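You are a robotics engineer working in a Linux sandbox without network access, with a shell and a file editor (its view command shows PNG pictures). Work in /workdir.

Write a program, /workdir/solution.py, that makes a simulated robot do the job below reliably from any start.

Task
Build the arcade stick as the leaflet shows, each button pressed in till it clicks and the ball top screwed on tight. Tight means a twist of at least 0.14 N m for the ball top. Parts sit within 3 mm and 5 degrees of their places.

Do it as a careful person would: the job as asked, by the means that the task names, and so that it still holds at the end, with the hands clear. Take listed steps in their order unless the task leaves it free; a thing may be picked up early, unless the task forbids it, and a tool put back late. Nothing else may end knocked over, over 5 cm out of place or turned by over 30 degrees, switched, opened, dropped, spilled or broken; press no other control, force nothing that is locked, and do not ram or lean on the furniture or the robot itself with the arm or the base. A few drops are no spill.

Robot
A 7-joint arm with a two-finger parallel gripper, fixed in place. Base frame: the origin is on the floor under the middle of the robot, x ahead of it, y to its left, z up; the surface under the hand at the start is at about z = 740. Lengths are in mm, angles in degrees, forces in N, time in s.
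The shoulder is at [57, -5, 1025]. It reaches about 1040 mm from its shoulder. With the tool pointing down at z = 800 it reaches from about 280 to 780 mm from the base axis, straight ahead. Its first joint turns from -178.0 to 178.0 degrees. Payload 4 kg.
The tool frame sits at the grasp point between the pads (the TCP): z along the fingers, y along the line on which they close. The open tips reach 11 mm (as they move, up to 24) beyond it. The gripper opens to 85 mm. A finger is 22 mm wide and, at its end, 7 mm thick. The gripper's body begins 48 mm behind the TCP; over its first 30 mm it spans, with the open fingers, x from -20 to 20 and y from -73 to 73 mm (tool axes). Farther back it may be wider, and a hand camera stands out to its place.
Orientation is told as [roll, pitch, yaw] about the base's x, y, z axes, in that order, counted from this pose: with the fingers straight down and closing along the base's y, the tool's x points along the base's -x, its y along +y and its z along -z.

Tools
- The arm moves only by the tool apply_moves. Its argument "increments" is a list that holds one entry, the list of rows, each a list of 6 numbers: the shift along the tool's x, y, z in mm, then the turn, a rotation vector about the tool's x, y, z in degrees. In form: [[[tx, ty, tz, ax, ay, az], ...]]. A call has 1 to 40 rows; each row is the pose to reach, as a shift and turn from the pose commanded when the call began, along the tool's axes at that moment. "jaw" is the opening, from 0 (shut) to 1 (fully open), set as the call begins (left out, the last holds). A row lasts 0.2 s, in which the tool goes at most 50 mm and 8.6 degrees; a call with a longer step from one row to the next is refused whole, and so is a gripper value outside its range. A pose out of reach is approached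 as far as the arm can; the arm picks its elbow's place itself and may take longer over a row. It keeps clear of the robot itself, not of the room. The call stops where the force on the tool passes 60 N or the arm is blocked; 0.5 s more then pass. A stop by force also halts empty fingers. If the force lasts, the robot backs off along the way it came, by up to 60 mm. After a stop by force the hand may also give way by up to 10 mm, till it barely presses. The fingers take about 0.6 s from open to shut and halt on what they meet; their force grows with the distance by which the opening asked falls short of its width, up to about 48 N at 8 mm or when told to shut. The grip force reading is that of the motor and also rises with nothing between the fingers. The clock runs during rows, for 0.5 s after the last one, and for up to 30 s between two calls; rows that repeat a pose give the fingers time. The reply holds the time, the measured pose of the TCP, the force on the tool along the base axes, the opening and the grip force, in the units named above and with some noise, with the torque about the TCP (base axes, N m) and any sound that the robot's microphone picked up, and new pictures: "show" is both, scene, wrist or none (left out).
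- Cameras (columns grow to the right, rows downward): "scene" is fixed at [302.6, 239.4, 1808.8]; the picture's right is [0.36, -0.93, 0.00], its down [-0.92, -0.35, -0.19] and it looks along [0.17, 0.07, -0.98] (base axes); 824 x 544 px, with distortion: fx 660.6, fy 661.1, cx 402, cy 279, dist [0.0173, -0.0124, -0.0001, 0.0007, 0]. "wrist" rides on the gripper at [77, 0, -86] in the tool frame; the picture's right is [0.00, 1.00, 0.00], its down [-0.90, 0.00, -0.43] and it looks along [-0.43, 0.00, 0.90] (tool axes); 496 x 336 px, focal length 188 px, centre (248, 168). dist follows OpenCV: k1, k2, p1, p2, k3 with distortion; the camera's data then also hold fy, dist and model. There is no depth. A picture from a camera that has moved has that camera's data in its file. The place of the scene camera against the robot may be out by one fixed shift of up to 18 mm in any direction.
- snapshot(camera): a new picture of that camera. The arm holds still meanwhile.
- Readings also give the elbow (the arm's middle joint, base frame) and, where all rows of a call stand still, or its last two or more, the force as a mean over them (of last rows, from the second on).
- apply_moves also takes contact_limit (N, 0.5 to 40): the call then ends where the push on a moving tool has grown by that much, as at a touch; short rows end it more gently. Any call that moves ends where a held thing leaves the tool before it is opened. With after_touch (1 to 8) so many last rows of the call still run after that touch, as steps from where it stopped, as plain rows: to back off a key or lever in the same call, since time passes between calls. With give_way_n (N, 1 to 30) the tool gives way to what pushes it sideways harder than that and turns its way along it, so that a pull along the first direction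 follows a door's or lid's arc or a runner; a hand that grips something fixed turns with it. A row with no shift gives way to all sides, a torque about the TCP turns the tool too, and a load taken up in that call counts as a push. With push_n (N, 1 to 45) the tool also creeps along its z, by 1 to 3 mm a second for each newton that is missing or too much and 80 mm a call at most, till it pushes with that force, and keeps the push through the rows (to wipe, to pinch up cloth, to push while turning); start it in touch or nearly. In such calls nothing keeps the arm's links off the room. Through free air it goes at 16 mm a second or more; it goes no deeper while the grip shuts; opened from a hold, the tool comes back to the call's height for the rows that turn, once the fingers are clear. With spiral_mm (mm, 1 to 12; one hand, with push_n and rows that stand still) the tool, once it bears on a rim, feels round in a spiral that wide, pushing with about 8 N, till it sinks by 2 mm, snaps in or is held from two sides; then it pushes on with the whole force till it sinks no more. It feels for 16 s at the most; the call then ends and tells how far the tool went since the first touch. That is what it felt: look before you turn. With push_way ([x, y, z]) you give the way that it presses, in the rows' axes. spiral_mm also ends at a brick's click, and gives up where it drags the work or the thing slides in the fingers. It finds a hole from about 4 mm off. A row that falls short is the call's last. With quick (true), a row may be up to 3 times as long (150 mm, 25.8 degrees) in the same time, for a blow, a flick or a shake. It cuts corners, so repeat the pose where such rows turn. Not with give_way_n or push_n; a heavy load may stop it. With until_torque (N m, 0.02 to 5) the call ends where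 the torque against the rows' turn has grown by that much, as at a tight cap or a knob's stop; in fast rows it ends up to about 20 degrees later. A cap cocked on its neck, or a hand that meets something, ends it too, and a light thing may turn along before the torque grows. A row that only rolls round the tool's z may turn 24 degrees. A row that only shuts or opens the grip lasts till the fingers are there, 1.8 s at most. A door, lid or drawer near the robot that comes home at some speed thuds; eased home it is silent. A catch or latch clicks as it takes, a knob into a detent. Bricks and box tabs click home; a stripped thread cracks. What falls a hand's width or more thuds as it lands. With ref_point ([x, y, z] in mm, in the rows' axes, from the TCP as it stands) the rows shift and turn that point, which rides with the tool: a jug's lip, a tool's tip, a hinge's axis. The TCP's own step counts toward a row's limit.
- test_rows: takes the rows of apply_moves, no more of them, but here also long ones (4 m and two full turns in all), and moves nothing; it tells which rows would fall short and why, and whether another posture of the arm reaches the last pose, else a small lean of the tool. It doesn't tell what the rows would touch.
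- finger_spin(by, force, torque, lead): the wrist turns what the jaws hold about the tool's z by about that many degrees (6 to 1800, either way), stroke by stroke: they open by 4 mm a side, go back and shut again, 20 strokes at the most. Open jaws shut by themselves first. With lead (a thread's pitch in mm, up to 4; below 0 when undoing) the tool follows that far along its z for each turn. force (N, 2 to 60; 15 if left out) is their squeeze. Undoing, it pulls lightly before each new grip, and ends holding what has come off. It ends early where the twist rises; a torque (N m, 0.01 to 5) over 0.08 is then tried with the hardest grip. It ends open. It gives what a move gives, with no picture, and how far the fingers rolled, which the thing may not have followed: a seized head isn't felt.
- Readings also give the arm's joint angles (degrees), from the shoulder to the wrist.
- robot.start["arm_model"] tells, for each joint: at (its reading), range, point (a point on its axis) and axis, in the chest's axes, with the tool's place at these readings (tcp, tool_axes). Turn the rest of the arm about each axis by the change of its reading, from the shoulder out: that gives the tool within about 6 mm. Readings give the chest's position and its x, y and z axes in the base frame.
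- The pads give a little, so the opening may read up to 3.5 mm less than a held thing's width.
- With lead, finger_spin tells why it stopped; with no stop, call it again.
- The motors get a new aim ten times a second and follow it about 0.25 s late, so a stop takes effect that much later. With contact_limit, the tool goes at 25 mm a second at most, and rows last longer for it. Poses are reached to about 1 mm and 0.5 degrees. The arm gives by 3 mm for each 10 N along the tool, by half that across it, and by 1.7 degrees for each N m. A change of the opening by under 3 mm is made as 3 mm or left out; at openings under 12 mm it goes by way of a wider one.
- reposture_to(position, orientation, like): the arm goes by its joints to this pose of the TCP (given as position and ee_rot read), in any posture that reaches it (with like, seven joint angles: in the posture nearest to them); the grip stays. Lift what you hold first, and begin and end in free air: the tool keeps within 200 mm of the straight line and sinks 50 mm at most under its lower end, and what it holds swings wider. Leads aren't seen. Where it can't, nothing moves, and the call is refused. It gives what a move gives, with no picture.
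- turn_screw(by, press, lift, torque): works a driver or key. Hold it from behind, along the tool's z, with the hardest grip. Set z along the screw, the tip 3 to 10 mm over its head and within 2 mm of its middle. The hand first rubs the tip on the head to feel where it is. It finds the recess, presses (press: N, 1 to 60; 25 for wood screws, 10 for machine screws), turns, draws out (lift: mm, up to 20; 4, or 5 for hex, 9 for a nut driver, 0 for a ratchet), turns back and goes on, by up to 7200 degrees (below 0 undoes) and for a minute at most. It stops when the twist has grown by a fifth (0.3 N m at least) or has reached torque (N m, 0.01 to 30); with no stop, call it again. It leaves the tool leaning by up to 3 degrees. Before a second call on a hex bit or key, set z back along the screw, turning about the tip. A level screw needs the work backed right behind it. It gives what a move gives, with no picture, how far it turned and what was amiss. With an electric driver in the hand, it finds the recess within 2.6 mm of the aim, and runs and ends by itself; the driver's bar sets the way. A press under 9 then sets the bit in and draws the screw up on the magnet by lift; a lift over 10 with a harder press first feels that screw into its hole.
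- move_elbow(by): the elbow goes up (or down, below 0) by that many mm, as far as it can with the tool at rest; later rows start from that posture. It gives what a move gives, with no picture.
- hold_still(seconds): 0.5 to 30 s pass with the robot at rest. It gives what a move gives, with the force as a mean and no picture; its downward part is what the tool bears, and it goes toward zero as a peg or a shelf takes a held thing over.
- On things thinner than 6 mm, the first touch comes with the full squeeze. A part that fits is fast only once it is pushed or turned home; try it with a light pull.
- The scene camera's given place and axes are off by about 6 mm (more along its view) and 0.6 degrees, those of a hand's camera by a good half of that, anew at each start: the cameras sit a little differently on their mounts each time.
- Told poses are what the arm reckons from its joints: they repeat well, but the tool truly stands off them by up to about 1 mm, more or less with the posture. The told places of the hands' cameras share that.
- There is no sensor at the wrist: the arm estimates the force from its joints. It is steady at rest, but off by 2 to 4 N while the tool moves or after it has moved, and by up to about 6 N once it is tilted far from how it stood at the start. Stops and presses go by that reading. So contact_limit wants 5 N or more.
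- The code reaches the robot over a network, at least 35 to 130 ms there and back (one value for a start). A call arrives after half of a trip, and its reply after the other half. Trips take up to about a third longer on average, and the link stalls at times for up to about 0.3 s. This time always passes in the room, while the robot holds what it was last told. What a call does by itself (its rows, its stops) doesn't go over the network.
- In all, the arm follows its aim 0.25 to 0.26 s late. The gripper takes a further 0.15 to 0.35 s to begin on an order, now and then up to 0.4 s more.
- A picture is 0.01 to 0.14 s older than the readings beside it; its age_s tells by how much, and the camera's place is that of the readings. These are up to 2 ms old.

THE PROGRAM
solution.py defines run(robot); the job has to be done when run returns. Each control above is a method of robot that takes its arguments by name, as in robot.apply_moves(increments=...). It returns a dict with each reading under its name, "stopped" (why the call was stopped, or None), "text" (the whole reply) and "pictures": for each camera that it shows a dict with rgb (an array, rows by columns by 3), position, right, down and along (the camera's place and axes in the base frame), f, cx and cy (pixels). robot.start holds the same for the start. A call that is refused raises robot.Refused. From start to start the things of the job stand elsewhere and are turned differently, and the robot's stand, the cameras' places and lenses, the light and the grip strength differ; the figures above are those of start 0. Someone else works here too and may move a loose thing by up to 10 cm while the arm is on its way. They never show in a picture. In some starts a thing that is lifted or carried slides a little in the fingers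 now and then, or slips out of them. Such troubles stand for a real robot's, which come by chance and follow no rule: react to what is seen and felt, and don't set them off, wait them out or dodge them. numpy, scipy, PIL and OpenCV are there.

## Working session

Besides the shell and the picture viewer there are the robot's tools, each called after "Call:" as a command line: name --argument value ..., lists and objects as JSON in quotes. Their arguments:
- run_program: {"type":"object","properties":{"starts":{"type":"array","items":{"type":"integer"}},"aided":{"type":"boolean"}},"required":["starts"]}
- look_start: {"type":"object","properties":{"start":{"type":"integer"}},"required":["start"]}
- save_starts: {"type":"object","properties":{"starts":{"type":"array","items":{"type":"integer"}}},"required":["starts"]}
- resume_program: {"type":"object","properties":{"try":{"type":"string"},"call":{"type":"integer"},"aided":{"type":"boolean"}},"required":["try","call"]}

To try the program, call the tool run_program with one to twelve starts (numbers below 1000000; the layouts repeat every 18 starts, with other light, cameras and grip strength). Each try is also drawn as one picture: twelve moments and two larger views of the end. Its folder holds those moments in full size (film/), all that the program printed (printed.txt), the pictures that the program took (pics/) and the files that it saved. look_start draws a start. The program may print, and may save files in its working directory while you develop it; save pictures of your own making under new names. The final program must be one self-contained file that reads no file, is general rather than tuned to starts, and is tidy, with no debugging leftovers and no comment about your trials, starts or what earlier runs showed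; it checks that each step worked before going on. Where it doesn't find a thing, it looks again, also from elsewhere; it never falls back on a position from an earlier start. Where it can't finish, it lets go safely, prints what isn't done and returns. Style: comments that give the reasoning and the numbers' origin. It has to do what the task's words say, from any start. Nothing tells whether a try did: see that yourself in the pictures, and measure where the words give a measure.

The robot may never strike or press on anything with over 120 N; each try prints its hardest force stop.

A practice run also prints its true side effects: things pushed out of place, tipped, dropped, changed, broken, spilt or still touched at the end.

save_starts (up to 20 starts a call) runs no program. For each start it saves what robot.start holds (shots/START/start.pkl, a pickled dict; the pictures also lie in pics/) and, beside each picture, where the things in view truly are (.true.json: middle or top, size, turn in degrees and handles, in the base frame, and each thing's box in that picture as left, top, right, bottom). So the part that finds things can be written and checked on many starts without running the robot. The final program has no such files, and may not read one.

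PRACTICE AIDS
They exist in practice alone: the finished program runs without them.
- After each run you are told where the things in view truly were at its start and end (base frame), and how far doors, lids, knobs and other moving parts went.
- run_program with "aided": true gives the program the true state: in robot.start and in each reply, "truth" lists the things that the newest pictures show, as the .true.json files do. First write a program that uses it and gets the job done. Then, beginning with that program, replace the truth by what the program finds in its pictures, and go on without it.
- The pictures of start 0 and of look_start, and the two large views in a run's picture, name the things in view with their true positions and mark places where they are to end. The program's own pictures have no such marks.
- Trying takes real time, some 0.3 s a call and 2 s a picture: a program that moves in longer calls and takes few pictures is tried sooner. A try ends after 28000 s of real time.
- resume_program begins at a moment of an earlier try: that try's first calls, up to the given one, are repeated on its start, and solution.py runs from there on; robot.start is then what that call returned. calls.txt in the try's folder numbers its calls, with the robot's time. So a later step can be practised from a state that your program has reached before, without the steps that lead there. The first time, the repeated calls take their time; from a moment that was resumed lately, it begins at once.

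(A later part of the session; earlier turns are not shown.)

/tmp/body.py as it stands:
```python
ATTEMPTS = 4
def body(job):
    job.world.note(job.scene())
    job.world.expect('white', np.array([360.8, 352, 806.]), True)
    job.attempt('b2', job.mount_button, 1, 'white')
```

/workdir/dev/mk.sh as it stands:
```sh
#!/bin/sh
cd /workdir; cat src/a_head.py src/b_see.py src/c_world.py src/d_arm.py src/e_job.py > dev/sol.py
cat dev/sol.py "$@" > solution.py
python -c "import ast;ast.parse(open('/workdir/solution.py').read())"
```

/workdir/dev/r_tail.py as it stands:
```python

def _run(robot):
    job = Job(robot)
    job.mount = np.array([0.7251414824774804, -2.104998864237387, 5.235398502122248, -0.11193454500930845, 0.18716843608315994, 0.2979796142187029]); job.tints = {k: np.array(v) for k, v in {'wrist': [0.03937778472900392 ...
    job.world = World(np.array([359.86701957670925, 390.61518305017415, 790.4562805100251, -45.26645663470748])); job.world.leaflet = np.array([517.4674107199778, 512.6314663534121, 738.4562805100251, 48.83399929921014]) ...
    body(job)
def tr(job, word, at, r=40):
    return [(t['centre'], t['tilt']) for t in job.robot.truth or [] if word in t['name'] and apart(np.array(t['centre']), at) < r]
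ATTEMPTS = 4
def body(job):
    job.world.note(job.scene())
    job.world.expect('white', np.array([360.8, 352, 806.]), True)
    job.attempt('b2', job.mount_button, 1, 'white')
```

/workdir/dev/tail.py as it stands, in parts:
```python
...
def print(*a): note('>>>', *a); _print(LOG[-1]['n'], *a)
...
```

Call:
run_program --starts '[1000,1001,1002,1003,1004,1005,1006,1007,1008,1009,1010,1011]'

```text
start 1000: the program ran to its end; ended at 804 s after 329 calls; force stops 0; side effects: none; picture: runs/030_start1000/film.png
truly, at the start (base frame, mm): arcade stick case middle [474.0, 456.0, 784.0], turned -166.0 degrees; shaft sleeve middle [145.0, 691.0, 753.0], turned 61.0 degrees; dust washer middle [369.0, 740.0, 762.0], turned -49.0 degrees; red button middle [862.0, 285.0, 752.0], turned -69.0 degrees; yellow button middle [771.0, 161.0, 752.0], turned 176.0 degrees; green button middle [769.0, 471.0, 752.0], turned 40.0 degrees; blue button middle [711.0, 76.0, 752.0], turned 46.0 degrees; green button middle [791.0, 363.0, 752.0], turned -5.0 degrees; blue button middle [571.0, 227.0, 752.0], turned 50.0 degrees; red button middle [652.0, 123.0, 752.0], turned 2.0 degrees; yellow button middle [685.0, 373.0, 752.0], turned -159.0 degrees; white button middle [248.0, 667.0, 752.0], turned 43.0 degrees; white button middle [161.0, 774.0, 752.0], turned -99.0 degrees; white button middle [314.0, 595.0, 752.0], turned 92.0 degrees; ball top middle [236.0, 518.0, 757.0], turned -163.0 degrees
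truly, at the end (base frame, mm): arcade stick case middle [474.0, 456.0, 784.0], turned -166.0 degrees; shaft sleeve middle [560.0, 490.0, 805.0], turned 31.0 degrees; dust washer middle [560.0, 491.0, 793.0], turned -66.0 degrees; red button middle [407.0, 464.0, 787.0], turned 31.0 degrees; yellow button middle [369.0, 461.0, 787.0], turned 134.0 degrees; green button middle [418.0, 423.0, 787.0], turned 94.0 degrees; blue button middle [444.0, 473.0, 787.0], turned 103.0 degrees; green button middle [477.0, 496.0, 787.0], turned 29.0 degrees; blue button middle [379.0, 420.0, 787.0], turned 64.0 degrees; red button middle [487.0, 455.0, 787.0], turned 44.0 degrees; yellow button middle [454.0, 433.0, 787.0], turned -115.0 degrees; white button middle [431.0, 371.0, 787.0], turned 16.0 degrees; white button middle [394.0, 362.0, 787.0], turned -152.0 degrees; white button middle [468.0, 380.0, 787.0], turned 71.0 degrees; ball top middle [599.0, 705.0, 757.0], turned -20.0 degrees; peg block middle [369.0, 740.0, 752.0], turned -49.0 degrees
the ball top: the ball does not get tight
the ball top: the ball part lies where it can not be gripped
the ball top: the ball part lies where it can not be gripped
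the ball top: the ball part lies where it can not be gripped
the ball top: the ball part lies where it can not be gripped
the ball top: the ball part lies where it can not be gripped
the ball top: the ball part lies where it can not be gripped
the ball top: the ball part lies where it can not be gripped
Stopped: the ball top failed 8 times.
Not done: the ball top.

start 1001: the program ran to its end; ended at 890 s after 312 calls; force stops 0; side effects: none; picture: runs/030_start1001/film.png
truly, at the start (base frame, mm): arcade stick case middle [360.0, 389.0, 784.0], turned -45.0 degrees; shaft sleeve middle [232.0, 518.0, 753.0], turned -111.0 degrees; dust washer middle [217.0, 685.0, 762.0], turned -6.0 degrees; red button middle [532.0, 192.0, 752.0], turned 74.0 degrees; yellow button middle [597.0, 315.0, 752.0], turned -82.0 degrees; green button middle [648.0, 11.0, 752.0], turned 164.0 degrees; blue button middle [691.0, 168.0, 752.0], turned -7.0 degrees; green button middle [472.0, 107.0, 752.0], turned 23.0 degrees; blue button middle [348.0, 187.0, 752.0], turned -20.0 degrees; red button middle [598.0, 59.0, 752.0], turned -6.0 degrees; yellow button middle [641.0, 243.0, 752.0], turned -164.0 degrees; white button middle [272.0, 255.0, 752.0], turned 83.0 degrees; white button middle [44.0, 657.0, 752.0], turned -52.0 degrees; white button middle [135.0, 560.0, 752.0], turned -175.0 degrees; ball top middle [129.0, 765.0, 756.0], turned 31.0 degrees; leaflet middle [579.0, 583.0, 873.0], turned -42.0 degrees
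truly, at the end (base frame, mm): arcade stick case middle [359.0, 388.0, 784.0], turned -45.0 degrees; dust washer middle [286.0, 445.0, 793.0], turned -20.0 degrees; red button middle [354.0, 400.0, 787.0], turned 103.0 degrees; yellow button middle [390.0, 383.0, 787.0], turned -107.0 degrees; green button middle [324.0, 370.0, 787.0], turned -134.0 degrees; blue button middle [360.0, 354.0, 787.0], turned -9.0 degrees; green button middle [417.0, 356.0, 787.0], turned -7.0 degrees; blue button middle [439.0, 325.0, 787.0], turned 37.0 degrees; red button middle [387.0, 327.0, 787.0], turned 78.0 degrees; yellow button middle [409.0, 296.0, 787.0], turned -95.0 degrees; white button middle [428.0, 421.0, 787.0], turned 78.0 degrees; white button middle [482.0, 367.0, 787.0], turned -158.0 degrees; white button middle [455.0, 394.0, 787.0], turned -155.0 degrees; ball top middle [286.0, 445.0, 836.0], turned 8.0 degrees; leaflet middle [579.0, 583.0, 873.0], turned -42.0 degrees; peg block middle [217.0, 685.0, 752.0], turned -6.0 degrees
The arcade stick is built.

start 1002: the program ran to its end; ended at 833 s after 291 calls; force stops 0; side effects: none; picture: runs/030_start1002/film.png
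truly, at the start (base frame, mm): arcade stick case middle [496.0, 366.0, 784.0], turned -63.0 degrees; shaft sleeve middle [169.0, 622.0, 753.0], turned 143.0 degrees; dust washer middle [290.0, 606.0, 762.0], turned -30.0 degrees; red button middle [845.0, 191.0, 752.0], turned 149.0 degrees; yellow button middle [599.0, 155.0, 752.0], turned 43.0 degrees; green button middle [730.0, 247.0, 752.0], turned -149.0 degrees; blue button middle [862.0, 95.0, 752.0], turned 70.0 degrees; blue button middle [854.0, 301.0, 752.0], turned 40.0 degrees; red button middle [770.0, 140.0, 752.0], turned -94.0 degrees; yellow button middle [646.0, 200.0, 752.0], turned 136.0 degrees; white button middle [458.0, 771.0, 752.0], turned 0.0 degrees; white button middle [230.0, 736.0, 752.0], turned 48.0 degrees; white button middle [448.0, 621.0, 752.0], turned -100.0 degrees; ball top middle [396.0, 660.0, 757.0], turned 169.0 degrees
truly, at the end (base frame, mm): arcade stick case middle [496.0, 366.0, 784.0], turned -63.0 degrees; shaft sleeve middle [443.0, 442.0, 805.0], turned 152.0 degrees; dust washer middle [443.0, 442.0, 793.0], turned -46.0 degrees; red button middle [503.0, 299.0, 787.0], turned -151.0 degrees; yellow button middle [515.0, 262.0, 787.0], turned 98.0 degrees; green button middle [540.0, 318.0, 787.0], turned -76.0 degrees; blue button middle [486.0, 333.0, 787.0], turned 139.0 degrees; green button middle [456.0, 359.0, 787.0], turned -77.0 degrees; blue button middle [552.0, 281.0, 787.0], turned 157.0 degrees; red button middle [494.0, 378.0, 787.0], turned -68.0 degrees; yellow button middle [523.0, 352.0, 787.0], turned 102.0 degrees; white button middle [588.0, 342.0, 787.0], turned -37.0 degrees; white button middle [606.0, 309.0, 787.0], turned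 47.0 degrees; white button middle [571.0, 376.0, 787.0], turned -124.0 degrees; ball top middle [443.0, 442.0, 836.0], turned 162.0 degrees; leaflet middle [733.0, 595.0, 873.0], turned -55.0 degrees
The arcade stick is built.

start 1003: the program ran to its end; ended at 767 s after 267 calls; force stops 0; side effects: none; picture: runs/030_start1003/film.png
truly, at the start (base frame, mm): arcade stick case middle [502.0, 460.0, 784.0], turned -45.0 degrees; shaft sleeve middle [177.0, 685.0, 753.0], turned -153.0 degrees; dust washer middle [314.0, 672.0, 762.0], turned -47.0 degrees; red button middle [678.0, 136.0, 752.0], turned -170.0 degrees; yellow button middle [612.0, 584.0, 752.0], turned 15.0 degrees; green button middle [490.0, 253.0, 752.0], turned 95.0 degrees; blue button middle [702.0, 72.0, 752.0], turned 49.0 degrees; green button middle [789.0, 315.0, 752.0], turned 146.0 degrees; blue button middle [670.0, 338.0, 752.0], turned 101.0 degrees; red button middle [574.0, 187.0, 752.0], turned 130.0 degrees; yellow button middle [662.0, 513.0, 752.0], turned -30.0 degrees; white button middle [543.0, 648.0, 752.0], turned -170.0 degrees; white button middle [422.0, 695.0, 752.0], turned 177.0 degrees; white button middle [304.0, 557.0, 752.0], turned 174.0 degrees; ball top middle [344.0, 757.0, 757.0], turned 128.0 degrees; peg block middle [314.0, 672.0, 752.0], turned -47.0 degrees
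truly, at the end (base frame, mm): arcade stick case middle [502.0, 460.0, 784.0], turned -45.0 degrees; shaft sleeve middle [429.0, 517.0, 805.0], turned -172.0 degrees; dust washer middle [429.0, 516.0, 793.0], turned -59.0 degrees; red button middle [530.0, 398.0, 787.0], turned -90.0 degrees; yellow button middle [532.0, 455.0, 787.0], turned -16.0 degrees; green button middle [559.0, 428.0, 787.0], turned 42.0 degrees; blue button middle [582.0, 397.0, 787.0], turned 14.0 degrees; green button middle [467.0, 442.0, 787.0], turned 159.0 degrees; blue button middle [503.0, 425.0, 787.0], turned 100.0 degrees; red button middle [496.0, 471.0, 787.0], turned 156.0 degrees; yellow button middle [552.0, 367.0, 787.0], turned 21.0 degrees; white button middle [571.0, 493.0, 787.0], turned -178.0 degrees; white button middle [598.0, 466.0, 787.0], turned 174.0 degrees; white button middle [624.0, 439.0, 787.0], turned 66.0 degrees; ball top middle [429.0, 517.0, 836.0], turned 165.0 degrees; peg block middle [314.0, 672.0, 752.0], turned -47.0 degrees
The arcade stick is built.

start 1004: the program ran to its end; ended at 819 s after 288 calls; force stops 0; side effects: none; picture: runs/030_start1004/film.png
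truly, at the start (base frame, mm): arcade stick case middle [396.0, 424.0, 784.0], turned -45.0 degrees; shaft sleeve middle [107.0, 665.0, 753.0], turned 27.0 degrees; dust washer middle [235.0, 672.0, 762.0], turned -56.0 degrees; red button middle [464.0, 157.0, 752.0], turned -128.0 degrees; yellow button middle [284.0, 312.0, 752.0], turned 179.0 degrees; green button middle [728.0, 371.0, 752.0], turned -169.0 degrees; blue button middle [348.0, 256.0, 752.0], turned 109.0 degrees; green button middle [565.0, 293.0, 752.0], turned 58.0 degrees; blue button middle [669.0, 420.0, 752.0], turned -111.0 degrees; red button middle [702.0, 120.0, 752.0], turned 154.0 degrees; yellow button middle [632.0, 268.0, 752.0], turned -128.0 degrees; white button middle [152.0, 551.0, 752.0], turned 179.0 degrees; white button middle [233.0, 374.0, 752.0], turned 126.0 degrees; white button middle [135.0, 483.0, 752.0], turned 43.0 degrees; ball top middle [229.0, 841.0, 756.0], turned 128.0 degrees; peg block middle [235.0, 672.0, 752.0], turned -56.0 degrees
truly, at the end (base frame, mm): arcade stick case middle [396.0, 424.0, 784.0], turned -45.0 degrees; dust washer middle [321.0, 480.0, 793.0], turned -71.0 degrees; red button middle [390.0, 436.0, 787.0], turned -105.0 degrees; yellow button middle [426.0, 419.0, 787.0], turned 131.0 degrees; green button middle [360.0, 406.0, 787.0], turned -139.0 degrees; blue button middle [476.0, 362.0, 787.0], turned 169.0 degrees; green button middle [453.0, 393.0, 787.0], turned 148.0 degrees; blue button middle [396.0, 390.0, 787.0], turned -130.0 degrees; red button middle [423.0, 363.0, 787.0], turned -128.0 degrees; yellow button middle [446.0, 332.0, 787.0], turned -58.0 degrees; white button middle [518.0, 404.0, 787.0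], turned 60.0 degrees; white button middle [464.0, 458.0, 787.0], turned 107.0 degrees; white button middle [491.0, 431.0, 787.0], turned -47.0 degrees; ball top middle [322.0, 481.0, 836.0], turned 9.0 degrees; peg block middle [235.0, 672.0, 752.0], turned -56.0 degrees; leaflet middle [554.0, 740.0, 873.0], turned -50.0 degrees
The arcade stick is built.

start 1005: the program ran to its end; ended at 761 s after 258 calls; force stops 0; side effects: none; picture: runs/030_start1005/film.png
truly, at the start (base frame, mm): arcade stick case middle [537.0, 354.0, 784.0], turned -45.0 degrees; shaft sleeve middle [261.0, 463.0, 753.0], turned 74.0 degrees; dust washer middle [389.0, 586.0, 762.0], turned -48.0 degrees; red button middle [572.0, 100.0, 752.0], turned 102.0 degrees; yellow button middle [778.0, 229.0, 752.0], turned -118.0 degrees; green button middle [756.0, 109.0, 752.0], turned -132.0 degrees; blue button middle [590.0, 523.0, 752.0], turned 82.0 degrees; green button middle [669.0, 35.0, 752.0], turned 36.0 degrees; blue button middle [637.0, 138.0, 752.0], turned -1.0 degrees; red button middle [796.0, -17.0, 752.0], turned -54.0 degrees; yellow button middle [863.0, 74.0, 752.0], turned 53.0 degrees; white button middle [316.0, 512.0, 752.0], turned 137.0 degrees; white button middle [538.0, 617.0, 752.0], turned 119.0 degrees; white button middle [422.0, 716.0, 752.0], turned -57.0 degrees; ball top middle [232.0, 646.0, 757.0], turned 13.0 degrees
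truly, at the end (base frame, mm): arcade stick case middle [537.0, 354.0, 784.0], turned -45.0 degrees; shaft sleeve middle [463.0, 410.0, 805.0], turned 43.0 degrees; dust washer middle [462.0, 410.0, 793.0], turned -64.0 degrees; red button middle [532.0, 365.0, 787.0], turned 135.0 degrees; yellow button middle [568.0, 349.0, 787.0], turned -121.0 degrees; green button middle [594.0, 322.0, 787.0], turned -163.0 degrees; blue button middle [617.0, 291.0, 787.0], turned -23.0 degrees; green button middle [502.0, 335.0, 787.0], turned 64.0 degrees; blue button middle [538.0, 319.0, 787.0], turned 1.0 degrees; red button middle [565.0, 292.0, 787.0], turned 42.0 degrees; yellow button middle [587.0, 261.0, 787.0], turned 31.0 degrees; white button middle [633.0, 360.0, 787.0], turned 56.0 degrees; white button middle [606.0, 387.0, 787.0], turned 96.0 degrees; white button middle [660.0, 333.0, 787.0], turned -55.0 degrees; ball top middle [464.0, 410.0, 836.0], turned -14.0 degrees; peg block middle [389.0, 586.0, 752.0], turned -48.0 degrees
The arcade stick is built.

start 1006: the program ran to its end; ended at 792 s after 261 calls; force stops 0; side effects: none; picture: runs/030_start1006/film.png
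truly, at the start (base frame, mm): arcade stick case middle [446.0, 408.0, 784.0], turned -33.0 degrees; shaft sleeve middle [111.0, 680.0, 753.0], turned 174.0 degrees; dust washer middle [263.0, 686.0, 762.0], turned -56.0 degrees; red button middle [526.0, 194.0, 752.0], turned -13.0 degrees; yellow button middle [572.0, 142.0, 752.0], turned 123.0 degrees; green button middle [626.0, 494.0, 752.0], turned -34.0 degrees; blue button middle [704.0, 227.0, 752.0], turned 129.0 degrees; green button middle [643.0, 91.0, 752.0], turned -32.0 degrees; blue button middle [708.0, 71.0, 752.0], turned 69.0 degrees; red button middle [669.0, 281.0, 752.0], turned 86.0 degrees; yellow button middle [618.0, 192.0, 752.0], turned 103.0 degrees; white button middle [243.0, 544.0, 752.0], turned 32.0 degrees; white button middle [357.0, 722.0, 752.0], turned 23.0 degrees; white button middle [200.0, 604.0, 752.0], turned -50.0 degrees; ball top middle [139.0, 545.0, 757.0], turned -70.0 degrees
truly, at the end (base frame, mm): arcade stick case middle [445.0, 408.0, 784.0], turned -33.0 degrees; shaft sleeve middle [362.0, 448.0, 805.0], turned 140.0 degrees; dust washer middle [362.0, 448.0, 793.0], turned -70.0 degrees; red button middle [438.0, 418.0, 787.0], turned -20.0 degrees; yellow button middle [513.0, 327.0, 787.0], turned -148.0 degrees; green button middle [508.0, 388.0, 787.0], turned -88.0 degrees; blue button middle [536.0, 362.0, 787.0], turned 95.0 degrees; green button middle [415.0, 383.0, 787.0], turned 2.0 degrees; blue button middle [453.0, 374.0, 787.0], turned 84.0 degrees; red button middle [485.0, 353.0, 787.0], turned 170.0 degrees; yellow button middle [476.0, 409.0, 787.0], turned 107.0 degrees; white button middle [506.0, 454.0, 787.0], turned -2.0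 degrees; white button middle [569.0, 413.0, 787.0], turned -42.0 degrees; white button middle [538.0, 433.0, 787.0], turned -127.0 degrees; ball top middle [362.0, 448.0, 836.0], turned -97.0 degrees; leaflet middle [668.0, 703.0, 873.0], turned -57.0 degrees
The arcade stick is built.

start 1007: the program ran to its end; ended at 933 s after 320 calls; force stops 0; side effects: none; picture: runs/030_start1007/film.png
truly, at the start (base frame, mm): arcade stick case middle [502.0, 389.0, 784.0], turned -45.0 degrees; shaft sleeve middle [157.0, 520.0, 753.0], turned 163.0 degrees; dust washer middle [271.0, 565.0, 762.0], turned -12.0 degrees; red button middle [801.0, 127.0, 752.0], turned 177.0 degrees; yellow button middle [506.0, 191.0, 752.0], turned -148.0 degrees; green button middle [767.0, 196.0, 752.0], turned -172.0 degrees; blue button middle [639.0, 221.0, 752.0], turned -103.0 degrees; green button middle [791.0, 324.0, 752.0], turned -40.0 degrees; blue button middle [688.0, 154.0, 752.0], turned -4.0 degrees; red button middle [770.0, 59.0, 752.0], turned -87.0 degrees; yellow button middle [697.0, 298.0, 752.0], turned 57.0 degrees; white button middle [407.0, 262.0, 752.0], turned -129.0 degrees; white button middle [413.0, 656.0, 752.0], turned 105.0 degrees; white button middle [204.0, 457.0, 752.0], turned -44.0 degrees; ball top middle [193.0, 705.0, 757.0], turned -79.0 degrees; peg block middle [271.0, 565.0, 752.0], turned -12.0 degrees
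truly, at the end (base frame, mm): arcade stick case middle [502.0, 389.0, 784.0], turned -45.0 degrees; shaft sleeve middle [428.0, 445.0, 805.0], turned 113.0 degrees; dust washer middle [428.0, 446.0, 793.0], turned -35.0 degrees; red button middle [496.0, 400.0, 787.0], turned -150.0 degrees; yellow button middle [532.0, 384.0, 787.0], turned 173.0 degrees; green button middle [466.0, 370.0, 787.0], turned -148.0 degrees; blue button middle [581.0, 325.0, 787.0], turned -153.0 degrees; green button middle [559.0, 357.0, 787.0], turned -75.0 degrees; blue button middle [502.0, 354.0, 787.0], turned -2.0 degrees; red button middle [529.0, 327.0, 787.0], turned 0.0 degrees; yellow button middle [552.0, 296.0, 787.0], turned 169.0 degrees; white button middle [570.0, 422.0, 787.0], turned -114.0 degrees; white button middle [597.0, 395.0, 787.0], turned 31.0 degrees; white button middle [624.0, 368.0, 787.0], turned 174.0 degrees; ball top middle [428.0, 445.0, 836.0], turned -109.0 degrees; leaflet middle [688.0, 652.0, 873.0], turned -56.0 degrees
button 3 (white): the part slipped out of the fingers
The arcade stick is built.

start 1008: the program ran to its end; ended at 803 s after 272 calls; force stops 0; side effects: none; picture: runs/030_start1008/film.png
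truly, at the start (base frame, mm): arcade stick case middle [431.0, 389.0, 784.0], turned -45.0 degrees; shaft sleeve middle [300.0, 571.0, 753.0], turned -16.0 degrees; dust washer middle [200.0, 605.0, 762.0], turned -34.0 degrees; red button middle [649.0, 252.0, 752.0], turned -152.0 degrees; yellow button middle [598.0, 150.0, 752.0], turned -161.0 degrees; green button middle [300.0, 298.0, 752.0], turned -178.0 degrees; blue button middle [610.0, 430.0, 752.0], turned -131.0 degrees; green button middle [710.0, 65.0, 752.0], turned 45.0 degrees; blue button middle [562.0, 228.0, 752.0], turned 105.0 degrees; red button middle [662.0, 90.0, 752.0], turned 37.0 degrees; yellow button middle [480.0, 170.0, 752.0], turned -42.0 degrees; white button middle [64.0, 520.0, 752.0], turned -131.0 degrees; white button middle [358.0, 666.0, 752.0], turned -122.0 degrees; white button middle [227.0, 373.0, 752.0], turned -79.0 degrees; ball top middle [267.0, 697.0, 757.0], turned -1.0 degrees; peg block middle [200.0, 605.0, 752.0], turned -34.0 degrees
truly, at the end (base frame, mm): arcade stick case middle [377.0, 397.0, 784.0], turned -44.0 degrees; shaft sleeve middle [302.0, 452.0, 805.0], turned -69.0 degrees; dust washer middle [303.0, 452.0, 793.0], turned -49.0 degrees; red button middle [371.0, 408.0, 787.0], turned -128.0 degrees; yellow button middle [428.0, 305.0, 787.0], turned -91.0 degrees; green button middle [434.0, 366.0, 787.0], turned 109.0 degrees; blue button middle [458.0, 335.0, 787.0], turned -71.0 degrees; green button middle [342.0, 378.0, 787.0], turned 88.0 degrees; blue button middle [378.0, 362.0, 787.0], turned 93.0 degrees; red button middle [405.0, 336.0, 787.0], turned -54.0 degrees; yellow button middle [407.0, 392.0, 787.0], turned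 -64.0 degrees; white button middle [499.0, 378.0, 787.0], turned 123.0 degrees; white button middle [472.0, 405.0, 787.0], turned 156.0 degrees; white button middle [445.0, 431.0, 787.0], turned -73.0 degrees; ball top middle [302.0, 452.0, 836.0], turned 146.0 degrees; peg block middle [200.0, 605.0, 752.0], turned -34.0 degrees
The arcade stick is built.

start 1009: the program ran to its end; ended at 882 s after 312 calls; force stops 0; side effects: none; picture: runs/030_start1009/film.png
truly, at the start (base frame, mm): arcade stick case middle [431.0, 530.0, 784.0], turned -45.0 degrees; shaft sleeve middle [279.0, 863.0, 753.0], turned 99.0 degrees; dust washer middle [249.0, 799.0, 762.0], turned -42.0 degrees; red button middle [530.0, 641.0, 752.0], turned -122.0 degrees; yellow button middle [281.0, 447.0, 752.0], turned 67.0 degrees; green button middle [643.0, 247.0, 752.0], turned -95.0 degrees; blue button middle [663.0, 384.0, 752.0], turned -124.0 degrees; green button middle [691.0, 294.0, 752.0], turned -126.0 degrees; blue button middle [501.0, 263.0, 752.0], turned 87.0 degrees; red button middle [540.0, 350.0, 752.0], turned -85.0 degrees; yellow button middle [608.0, 417.0, 752.0], turned 4.0 degrees; white button middle [263.0, 655.0, 752.0], turned 40.0 degrees; white button middle [228.0, 612.0, 752.0], turned -154.0 degrees; white button middle [433.0, 792.0, 752.0], turned 94.0 degrees; ball top middle [200.0, 721.0, 757.0], turned 53.0 degrees
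truly, at the end (base frame, mm): arcade stick case middle [431.0, 530.0, 784.0], turned -45.0 degrees; dust washer middle [357.0, 588.0, 793.0], turned -55.0 degrees; red button middle [426.0, 542.0, 787.0], turned -115.0 degrees; yellow button middle [462.0, 525.0, 787.0], turned 5.0 degrees; green button middle [489.0, 499.0, 787.0], turned -12.0 degrees; blue button middle [511.0, 467.0, 787.0], turned -66.0 degrees; green button middle [396.0, 512.0, 787.0], turned -92.0 degrees; blue button middle [432.0, 496.0, 787.0], turned 68.0 degrees; red button middle [459.0, 469.0, 787.0], turned 43.0 degrees; yellow button middle [482.0, 438.0, 787.0], turned 17.0 degrees; white button middle [527.0, 537.0, 787.0], turned 2.0 degrees; white button middle [500.0, 564.0, 787.0], turned 149.0 degrees; white button middle [554.0, 510.0, 787.0], turned 89.0 degrees; ball top middle [358.0, 587.0, 836.0], turned 30.0 degrees; leaflet middle [687.0, 777.0, 873.0], turned -36.0 degrees; peg block middle [249.0, 799.0, 752.0], turned -42.0 degrees
button 1 (white): the fingers missed the white part
The arcade stick is built.

start 1010: the program ran to its end; ended at 764 s after 261 calls; force stops 0; side effects: none; picture: runs/030_start1010/film.png
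truly, at the start (base frame, mm): arcade stick case middle [396.0, 424.0, 784.0], turned -45.0 degrees; shaft sleeve middle [336.0, 680.0, 753.0], turned 63.0 degrees; dust washer middle [224.0, 656.0, 762.0], turned -57.0 degrees; red button middle [590.0, 181.0, 752.0], turned 6.0 degrees; yellow button middle [717.0, 305.0, 752.0], turned -6.0 degrees; green button middle [627.0, 389.0, 752.0], turned 152.0 degrees; blue button middle [499.0, 530.0, 752.0], turned -158.0 degrees; green button middle [520.0, 202.0, 752.0], turned -92.0 degrees; blue button middle [735.0, 234.0, 752.0], turned 69.0 degrees; red button middle [601.0, 321.0, 752.0], turned 8.0 degrees; yellow button middle [494.0, 101.0, 752.0], turned -139.0 degrees; white button middle [342.0, 273.0, 752.0], turned -165.0 degrees; white button middle [291.0, 322.0, 752.0], turned 108.0 degrees; white button middle [66.0, 543.0, 752.0], turned 172.0 degrees; ball top middle [119.0, 730.0, 757.0], turned -35.0 degrees
truly, at the end (base frame, mm): arcade stick case middle [396.0, 424.0, 784.0], turned -45.0 degrees; dust washer middle [321.0, 481.0, 793.0], turned -74.0 degrees; red button middle [423.0, 363.0, 787.0], turned 79.0 degrees; yellow button middle [446.0, 332.0, 787.0], turned 57.0 degrees; green button middle [453.0, 393.0, 787.0], turned -137.0 degrees; blue button middle [476.0, 361.0, 787.0], turned -102.0 degrees; green button middle [360.0, 406.0, 787.0], turned -64.0 degrees; blue button middle [396.0, 390.0, 787.0], turned 54.0 degrees; red button middle [390.0, 436.0, 787.0], turned 26.0 degrees; yellow button middle [426.0, 419.0, 787.0], turned -145.0 degrees; white button middle [518.0, 404.0, 787.0], turned 144.0 degrees; white button middle [491.0, 431.0, 787.0], turned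 150.0 degrees; white button middle [464.0, 458.0, 787.0], turned 128.0 degrees; ball top middle [322.0, 481.0, 836.0], turned -90.0 degrees; peg block middle [224.0, 656.0, 752.0], turned -57.0 degrees; leaflet middle [556.0, 736.0, 873.0], turned -38.0 degrees
The arcade stick is built.

start 1011: the program ran to its end; ended at 748 s after 250 calls; force stops 0; side effects: none; picture: runs/030_start1011/film.png
truly, at the start (base frame, mm): arcade stick case middle [499.0, 374.0, 784.0], turned 128.0 degrees; shaft sleeve middle [237.0, 693.0, 753.0], turned 21.0 degrees; dust washer middle [312.0, 602.0, 762.0], turned -40.0 degrees; red button middle [615.0, 207.0, 752.0], turned -107.0 degrees; yellow button middle [686.0, 183.0, 752.0], turned -124.0 degrees; green button middle [594.0, 112.0, 752.0], turned -73.0 degrees; blue button middle [644.0, 70.0, 752.0], turned -3.0 degrees; green button middle [429.0, 201.0, 752.0], turned 112.0 degrees; blue button middle [773.0, 153.0, 752.0], turned 6.0 degrees; red button middle [580.0, 3.0, 752.0], turned -77.0 degrees; yellow button middle [665.0, 253.0, 752.0], turned 88.0 degrees; white button middle [190.0, 604.0, 752.0], turned 37.0 degrees; white button middle [336.0, 278.0, 752.0], turned -34.0 degrees; white button middle [194.0, 529.0, 752.0], turned 58.0 degrees; ball top middle [255.0, 385.0, 757.0], turned -38.0 degrees
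truly, at the end (base frame, mm): arcade stick case middle [499.0, 374.0, 784.0], turned 128.0 degrees; shaft sleeve middle [565.0, 309.0, 805.0], turned -88.0 degrees; dust washer middle [565.0, 309.0, 793.0], turned -79.0 degrees; red button middle [503.0, 362.0, 787.0], turned -45.0 degrees; yellow button middle [460.0, 472.0, 787.0], turned -63.0 degrees; green button middle [536.0, 388.0, 787.0], turned -45.0 degrees; blue button middle [427.0, 446.0, 787.0], turned 80.0 degrees; green button middle [446.0, 412.0, 787.0], turned 178.0 degrees; blue button middle [502.0, 408.0, 787.0], turned -10.0 degrees; red button middle [479.0, 438.0, 787.0], turned 7.0 degrees; yellow button middle [469.0, 382.0, 787.0], turned 104.0 degrees; white button middle [380.0, 409.0, 787.0], turned 55.0 degrees; white button middle [427.0, 349.0, 787.0], turned -34.0 degrees; white button middle [403.0, 379.0, 787.0], turned 55.0 degrees; ball top middle [565.0, 308.0, 836.0], turned -68.0 degrees; leaflet middle [743.0, 472.0, 873.0], turned -44.0 degrees
The arcade stick is built.
```

```bash
cd /workdir && ls runs/030_start1000 runs/030_start1000/film; ls runs/030_start1000/pics | tail -40; tail -75 runs/030_start1000/calls.txt | cut -c1-260
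```

```text
runs/030_start1000:
calls.txt
film
film.png
pics
printed.txt
solution.py

runs/030_start1000/film:
00_0s.png
01_35s.png
02_70s.png
03_93s.png
04_131s.png
05_197s.png
06_279s.png
07_390s.png
08_542s.png
09_636s.png
10_720s.png
11_804s.png
345_wrist.json
345_wrist.png
346_wrist.json
346_wrist.png
349_wrist.json
349_wrist.png
351_wrist.json
351_wrist.png
352_wrist.json
352_wrist.png
355_wrist.json
355_wrist.png
356_wrist.json
356_wrist.png
357_wrist.json
357_wrist.png
360_wrist.json
360_wrist.png
361_wrist.json
361_wrist.png
362_wrist.json
362_wrist.png
364_wrist.json
364_wrist.png
365_wrist.json
365_wrist.png
369_wrist.json
369_wrist.png
371_wrist.json
371_wrist.png
372_wrist.json
372_wrist.png
374_wrist.json
374_wrist.png
376_wrist.json
376_wrist.png
378_wrist.json
378_wrist.png
381_wrist.json
381_wrist.png
255 562.1 s apply_moves
256 565.7 s apply_moves
257 569.3 s apply_moves
258 571.7 s apply_moves
259 576.5 s apply_moves
260 578.7 s apply_moves
261 582.3 s apply_moves
262 585.3 s apply_moves
263 587.2 s move_elbow
264 590.9 s apply_moves
265 592.4 s apply_moves
266 595.3 s apply_moves
267 597.3 s apply_moves
268 598.1 s apply_moves
269 601.5 s apply_moves
270 602.8 s move_elbow
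271 604.0 s apply_moves
272 605.5 s apply_moves
273 628.1 s finger_spin
274 630.1 s finger_spin
275 632.2 s finger_spin
276 634.4 s finger_spin
277 636.4 s finger_spin
278 638.5 s finger_spin
279 640.5 s finger_spin
280 642.6 s finger_spin
281 643.5 s apply_moves
282 647.9 s apply_moves
283 648.0 s snapshot
284 652.2 s apply_moves
285 656.9 s apply_moves
286 659.0 s apply_moves
287 663.8 s apply_moves
288 666.6 s apply_moves
289 670.6 s apply_moves
290 675.4 s apply_moves
291 680.7 s apply_moves
292 682.4 s apply_moves
293 686.5 s apply_moves
294 688.8 s apply_moves
295 693.4 s apply_moves
296 696.1 s apply_moves
297 700.2 s apply_moves
298 705.1 s apply_moves
299 706.3 s move_elbow
300 707.3 s apply_moves
301 712.1 s apply_moves
302 714.2 s apply_moves
303 717.9 s apply_moves
304 720.0 s apply_moves
305 722.6 s apply_moves
306 726.2 s apply_moves
307 730.9 s apply_moves
308 733.0 s apply_moves
309 737.7 s apply_moves
310 740.5 s apply_moves
311 744.1 s apply_moves
312 748.9 s apply_moves
313 753.5 s apply_moves
314 754.9 s apply_moves
315 759.0 s apply_moves
316 761.7 s apply_moves
317 766.7 s apply_moves
318 770.5 s apply_moves
319 775.2 s apply_moves
320 776.1 s apply_moves
321 780.7 s apply_moves
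322 783.1 s apply_moves
323 786.2 s apply_moves
324 790.9 s apply_moves
325 791.9 s apply_moves
326 796.6 s apply_moves
327 797.4 s apply_moves
328 799.7 s apply_moves
329 804.1 s apply_moves
```

View /workdir/runs/030_start1000/film.png

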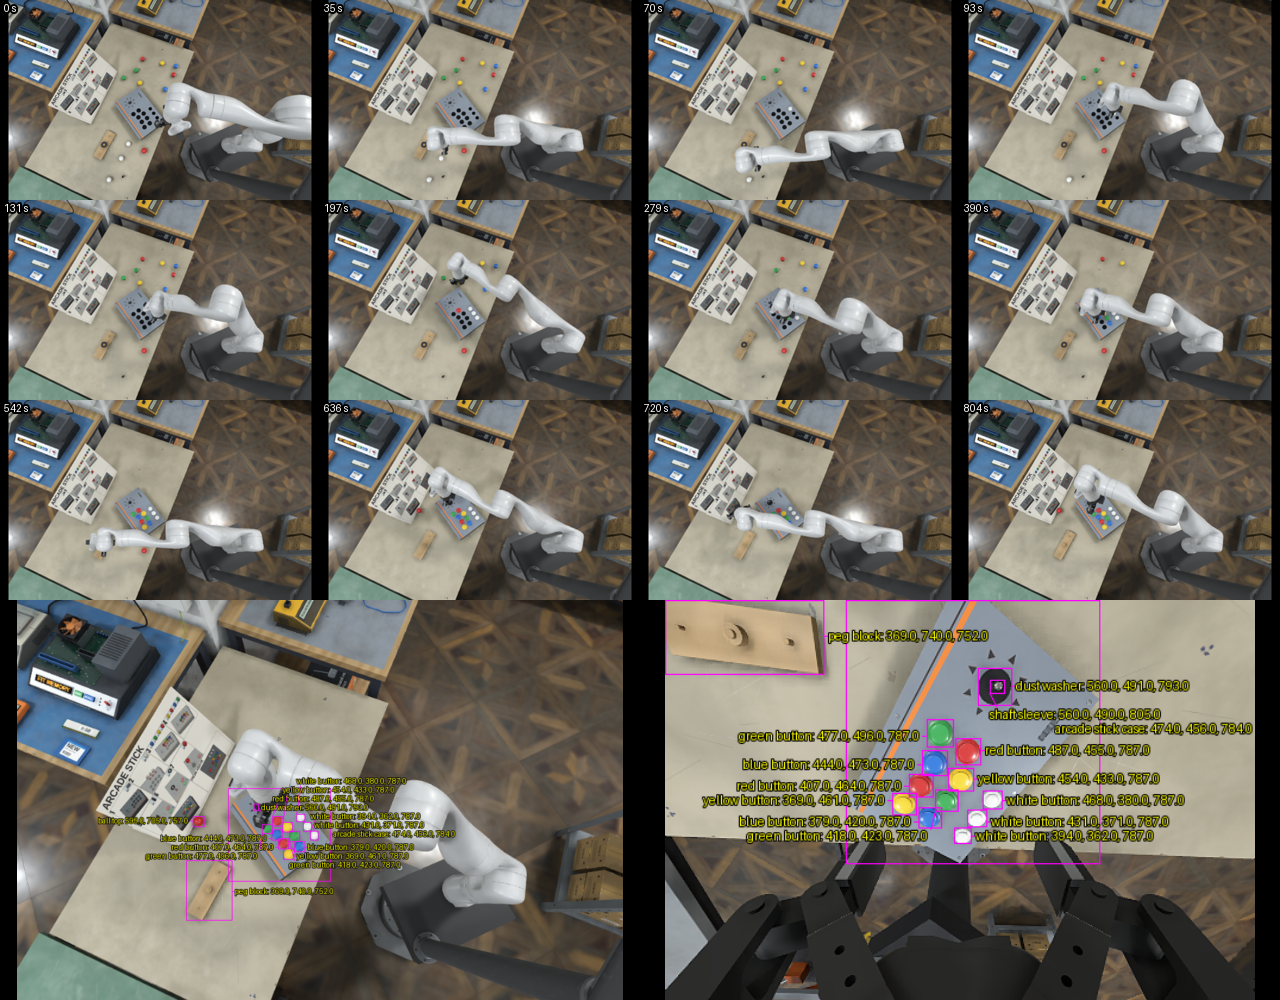

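```bash
cd /workdir && ls runs/030_start1000/pics | grep png | tr '\n' ' ' | tail -c 1200; echo; cat dev/res.py; cat dev/tail.py; cat runs/030_start1000/pics/345_wrist.json
```

```text
wrist.png 044_wrist.png 060_wrist.png 061_wrist.png 069_wrist.png 083_wrist.png 084_wrist.png 087_wrist.png 088_wrist.png 089_wrist.png 095_wrist.png 108_wrist.png 109_wrist.png 111_wrist.png 117_wrist.png 129_wrist.png 132_wrist.png 134_wrist.png 146_wrist.png 147_wrist.png 153_wrist.png 165_wrist.png 166_wrist.png 172_wrist.png 184_wrist.png 185_wrist.png 187_wrist.png 192_wrist.png 204_wrist.png 205_wrist.png 212_wrist.png 224_wrist.png 225_wrist.png 228_wrist.png 238_wrist.png 241_wrist.png 242_wrist.png 247_wrist.png 258_wrist.png 259_wrist.png 266_wrist.png 276_wrist.png 277_wrist.png 283_wrist.png 288_wrist.png 289_wrist.png 291_wrist.png 296_wrist.png 301_wrist.png 302_wrist.png 303_wrist.png 305_wrist.png 306_wrist.png 307_wrist.png 308_wrist.png 310_wrist.png 315_wrist.png 330_wrist.png 331_scene.png 332_wrist.png 333_wrist.png 336_wrist.png 337_wrist.png 338_wrist.png 340_wrist.png 342_wrist.png 345_wrist.png 346_wrist.png 349_wrist.png 351_wrist.png 352_wrist.png 355_wrist.png 356_wrist.png 357_wrist.png 360_wrist.png 361_wrist.png 362_wrist.png 364_wrist.png 365_wrist.png 369_wrist.png 371_wrist.png 372_wrist.png 374_wrist.png 376_wrist.png 378_wrist.png 381_wrist.png 
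# res.py run n body.py -> dev/r_tail.py : restores the job's state of that call, then runs body(job)
from rp import *
L=log(sys.argv[1]); n=int(sys.argv[2])
s=[d for k,d in sorted(L.items()) if k<=n and 'state' in d][-1]['state']
open('/workdir/dev/r_tail.py','w').write(f'''
def _run(robot):
    job = Job(robot)
    job.mount = np.array({s['mount'].tolist()}); job.tints = {{k: np.array(v) for k, v in {({k:v.tolist() for k,v in s['tints'].items()})}.items()}}
    job.world = World(np.array({s['case'].tolist()})); job.world.leaflet = np.array({s['leaflet'].tolist()}); job.world.filled = {s['filled']}
    body(job)
def tr(job, word, at, r=40):
    return [(t['centre'], t['tilt']) for t in job.robot.truth or [] if word in t['name'] and apart(np.array(t['centre']), at) < r]
'''+open(sys.argv[3]).read())


# ======== development logging only
import pickle, inspect, time, traceback, copy, zlib
np.set_printoptions(precision=1, suppress=True, linewidth=250)
LOG, TXT, JOB = [], [], []
def note(*a): TXT.append(' '.join(str(x) for x in a))
class Proxy:
    def __init__(s, r): s.r, s.start, s.Refused, s.n, s.truth = r, r.start, r.Refused, 0, r.start.get('truth'); s.keep('start', {}, r.start)
    def keep(s, name, kw, rep):
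        tag = '/'.join(f.function for f in inspect.stack(0)[::-1] if f.function not in ('run','_run','keep','call','build','attempt','follow','<module>','wrapped','__init__') and 'solution' in f.filename or False)
        j = JOB[0] if JOB else None
        d = {k: v for k, v in rep.items() if k not in ('pictures', 'text')}
        d.update(n=s.n, tag=tag, name=name, kw={k: v for k, v in kw.items() if k != 'increments'})
        if rep.get('pictures'):
            d['pictures'] = {c: {**p, 'rgb': cv2.imencode('.png', p['rgb'])[1]} for c, p in rep['pictures'].items()}
            if j: d['state'] = copy.deepcopy(dict(mount=j.mount, tints=j.tints, held=j.held and (j.held.kind, j.held.at, j.held.axis), case=j.world and j.world.case, leaflet=j.world and j.world.leaflet, filled=j.world and j.world.filled, parts=j.world and [(p.look, p.kind, p.at, p.axis, p.floor) for p in j.world.parts], top=j.world and j.world.top, fence=j.world and j.world.fence, block=j.world and j.world.block, dropped=j.world and j.world.dropped))
        if rep.get('truth'): s.truth = rep['truth']
        LOG.append(d)
        if name not in ('start', 'snapshot'):
            ex = {k: v for k, v in rep.items() if k in ('heard', 'fingers rolled', 'the tool went since the first touch') or 'reach' in k}
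            note(' ', s.n, rep['time_s'], '/'.join(tag.split('/')[-4:]), rep['position'], 'F', rep['wrist_force'], 'w', rep['gripper_width'], 'q', [round(q) for q in rep['joint angles']][2:], (rep['stopped'] or '')[:70], ex or '')
    def __getattr__(s, name):
        def call(**kw):
            rep = getattr(s.r, name)(**kw); s.n += 1; s.keep(name, kw, rep); return rep
        return call
def near(job, at):
    T = [t for t in job.robot.truth or [] if 'case' not in t['name'] and 'block' not in t['name']]
    if not T: return ''
    t = min(T, key=lambda t: apart(np.array(t['centre']), at))
    return f"TRUE {t['name']} d={np.array(t['centre']) - at} tilt {t['tilt']} yaw {t['yaw']}"
def watch(owner, name, say):
    f = getattr(owner, name) if owner else globals()[name]
    def wrapped(*a, **k):
        r = f(*a, **k); note(name.upper(), say(r, *a)); return r
    setattr(owner, name, wrapped) if owner else globals().__setitem__(name, wrapped)
watch(None, 'fit_part', lambda r, p: f'{p.kind} {p.at} {p.axis} views {len(p.outlines)} misfit {r[0]:.2f} lead {r[1]:.2f} {near(JOB[0], p.at)}')
watch(Job, 'look_again', lambda r, j, p: f'{p.kind} {p.at} {near(j, p.at)}')
watch(None, 'calibrate', lambda r, *a: f'{r[0].round(2).tolist()} {r[1]} {r[2]:.2f} {len(a[0])}')
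watch(None, 'track_case', lambda r, v, c, *a: f'{r} {None if r is None else r - c} ' + str([(t["centre"], t["yaw"]) for t in JOB[0].robot.truth or [] if 'case' in t['name']]))
watch(None, 'find_leaflet', lambda r, *a: f'{r[0]} {r[1]:.2f}')
watch(None, 'read_colours', lambda r, *a: r)
watch(None, 'find_thread', lambda r, *a: f'az {heading(r[0]):.0f} el {np.degrees(np.arcsin(r[0][2])):.0f} {r[1]:.2f}')
watch(Job, 'ball_axis', lambda r, j, b: f'az {heading(r):.0f} tilt {angle_between(r, UP):.0f} {near(j, b.at)}')
watch(Job, 'line_up', lambda r, j, *a: f'{j.held} {posture((j.arm.at, r))[3:]} HELD {j.arm.at + j.arm.axes @ j.held.at} {near(j, j.arm.at + j.arm.axes @ j.held.at)}')
watch(Job, 'grip', lambda r, j, p, ax: f'{p.kind} r {apart(p.at, SHOULDER):.0f} {posture((p.at, ax))[3:]}')
watch(None, 'sleeve_width', lambda r, *a: f'{r:.1f}')
watch(None, 'washer_share', lambda r, *a: f'{r:.2f}')
watch(None, 'shows_button', lambda r, *a: f'{r} {a[2:]}')
watch(Job, 'ball_height', lambda r, *a: f'{r}')
_init = Job.__init__
def _i(s, r): JOB.append(s); s.world = s.held = None; _init(s, r)
Job.__init__ = _i
_print = print
def print(*a): note('>>>', *a); _print(LOG[-1]['n'], *a)
_run = run
def run(robot):
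    try: _run(Proxy(robot))
    except Exception: print(traceback.format_exc()[-500:])
    finally:
        pickle.dump(LOG, open('log.pkl', 'wb')); open('log.txt', 'w').write('\n'.join(TXT))
{"position": [442.2, 560.7, 920.4], "right": [0.5112, 0.8595, -0.0036], "down": [0.6836, -0.4041, 0.6078], "along": [0.5209, -0.3131, -0.7941], "f": 187.7, "cx": 248.0, "cy": 168.0, "age_s": 0.02}
```

```bash
cd /workdir && cat > /tmp/mont.py <<'E'
import sys, cv2, numpy as np
out, run, cols = sys.argv[1], sys.argv[2], int(sys.argv[3])
ims=[]
for n in sys.argv[4:]:
    im=cv2.imread(f'/workdir/runs/{run}/pics/{int(n):03d}_wrist.png')
    if im is None: im=cv2.resize(cv2.imread(f'/workdir/runs/{run}/pics/{int(n):03d}_scene.png'),(496,336))
    cv2.putText(im,n,(4,16),0,0.6,(0,255,255),2); ims.append(im)
while len(ims)%cols: ims.append(np.zeros_like(ims[0]))
cv2.imwrite(out,np.vstack([np.hstack(ims[i:i+cols]) for i in range(0,len(ims),cols)]))
E
./py /tmp/mont.py /tmp/m.png 030_start1000 3 301 302 303 305 306 307 308 310 315 330 331 332
```

```text
[ WARN:0@0.068] global loadsave.cpp:275 findDecoder imread_('/workdir/runs/030_start1000/pics/331_wrist.png'): can't open/read file: check file path/integrity
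```

View /tmp/m.png

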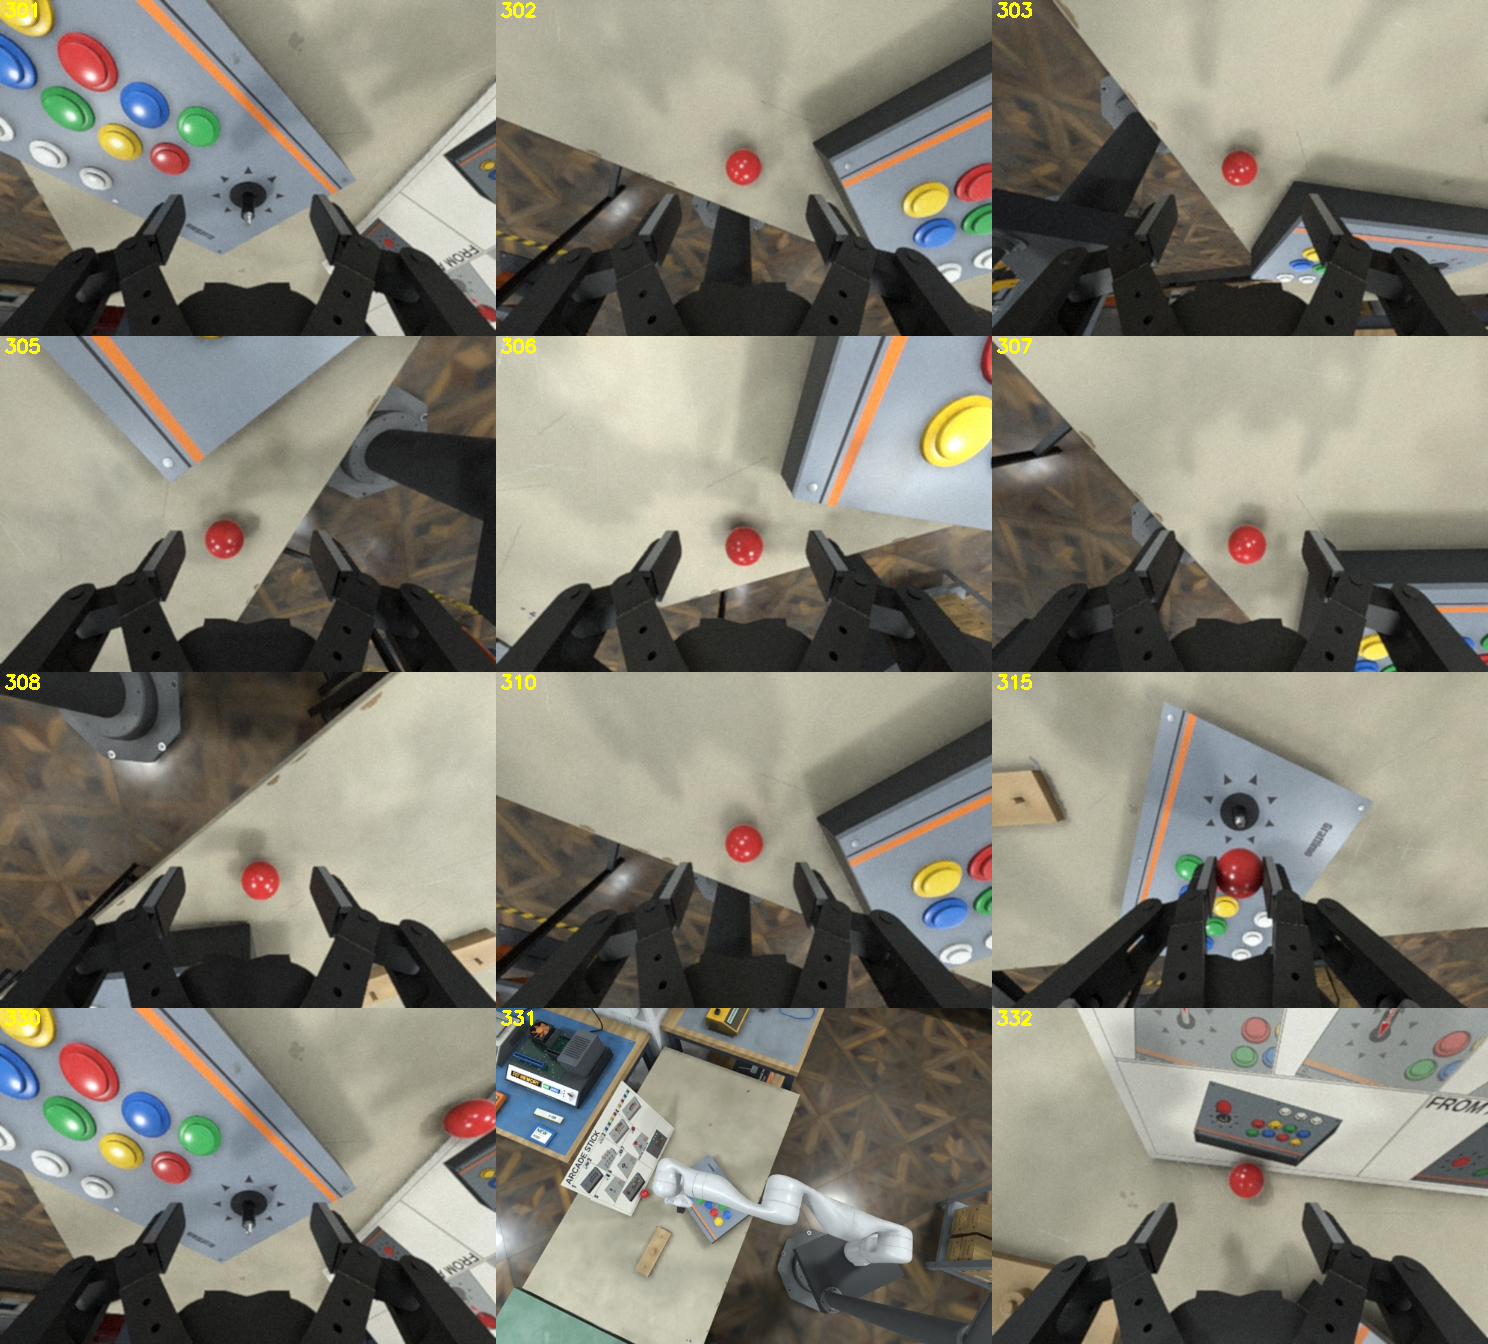

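```bash
cd /workdir && cat > dev/t_tail.py <<'E'

def run(robot):
    np.set_printoptions(precision=1, suppress=True, linewidth=250)
    def T(r): return [(t['name'], t['centre'], t['tilt'], t['yaw']) for t in r.get('truth') or [] if 'ball' in t['name'] or 'sleeve' in t['name'] or 'case' in t['name']]
    s = robot.start
    print({k: v for k, v in s.items() if k not in ('pictures', 'truth', 'arm_model', 'text')})
    r = robot.snapshot(camera='wrist'); print(T(r))
    r = robot.finger_spin(by=1800, force=20, torque=0.2, lead=1.0); print(r['text'])
    r = robot.snapshot(camera='wrist'); print(T(r))
    r = robot.finger_spin(by=1800, force=20, torque=0.2, lead=1.0); print(r['text'])
E
sh dev/mk.sh dev/t_tail.py
```

```text
(no output)
```

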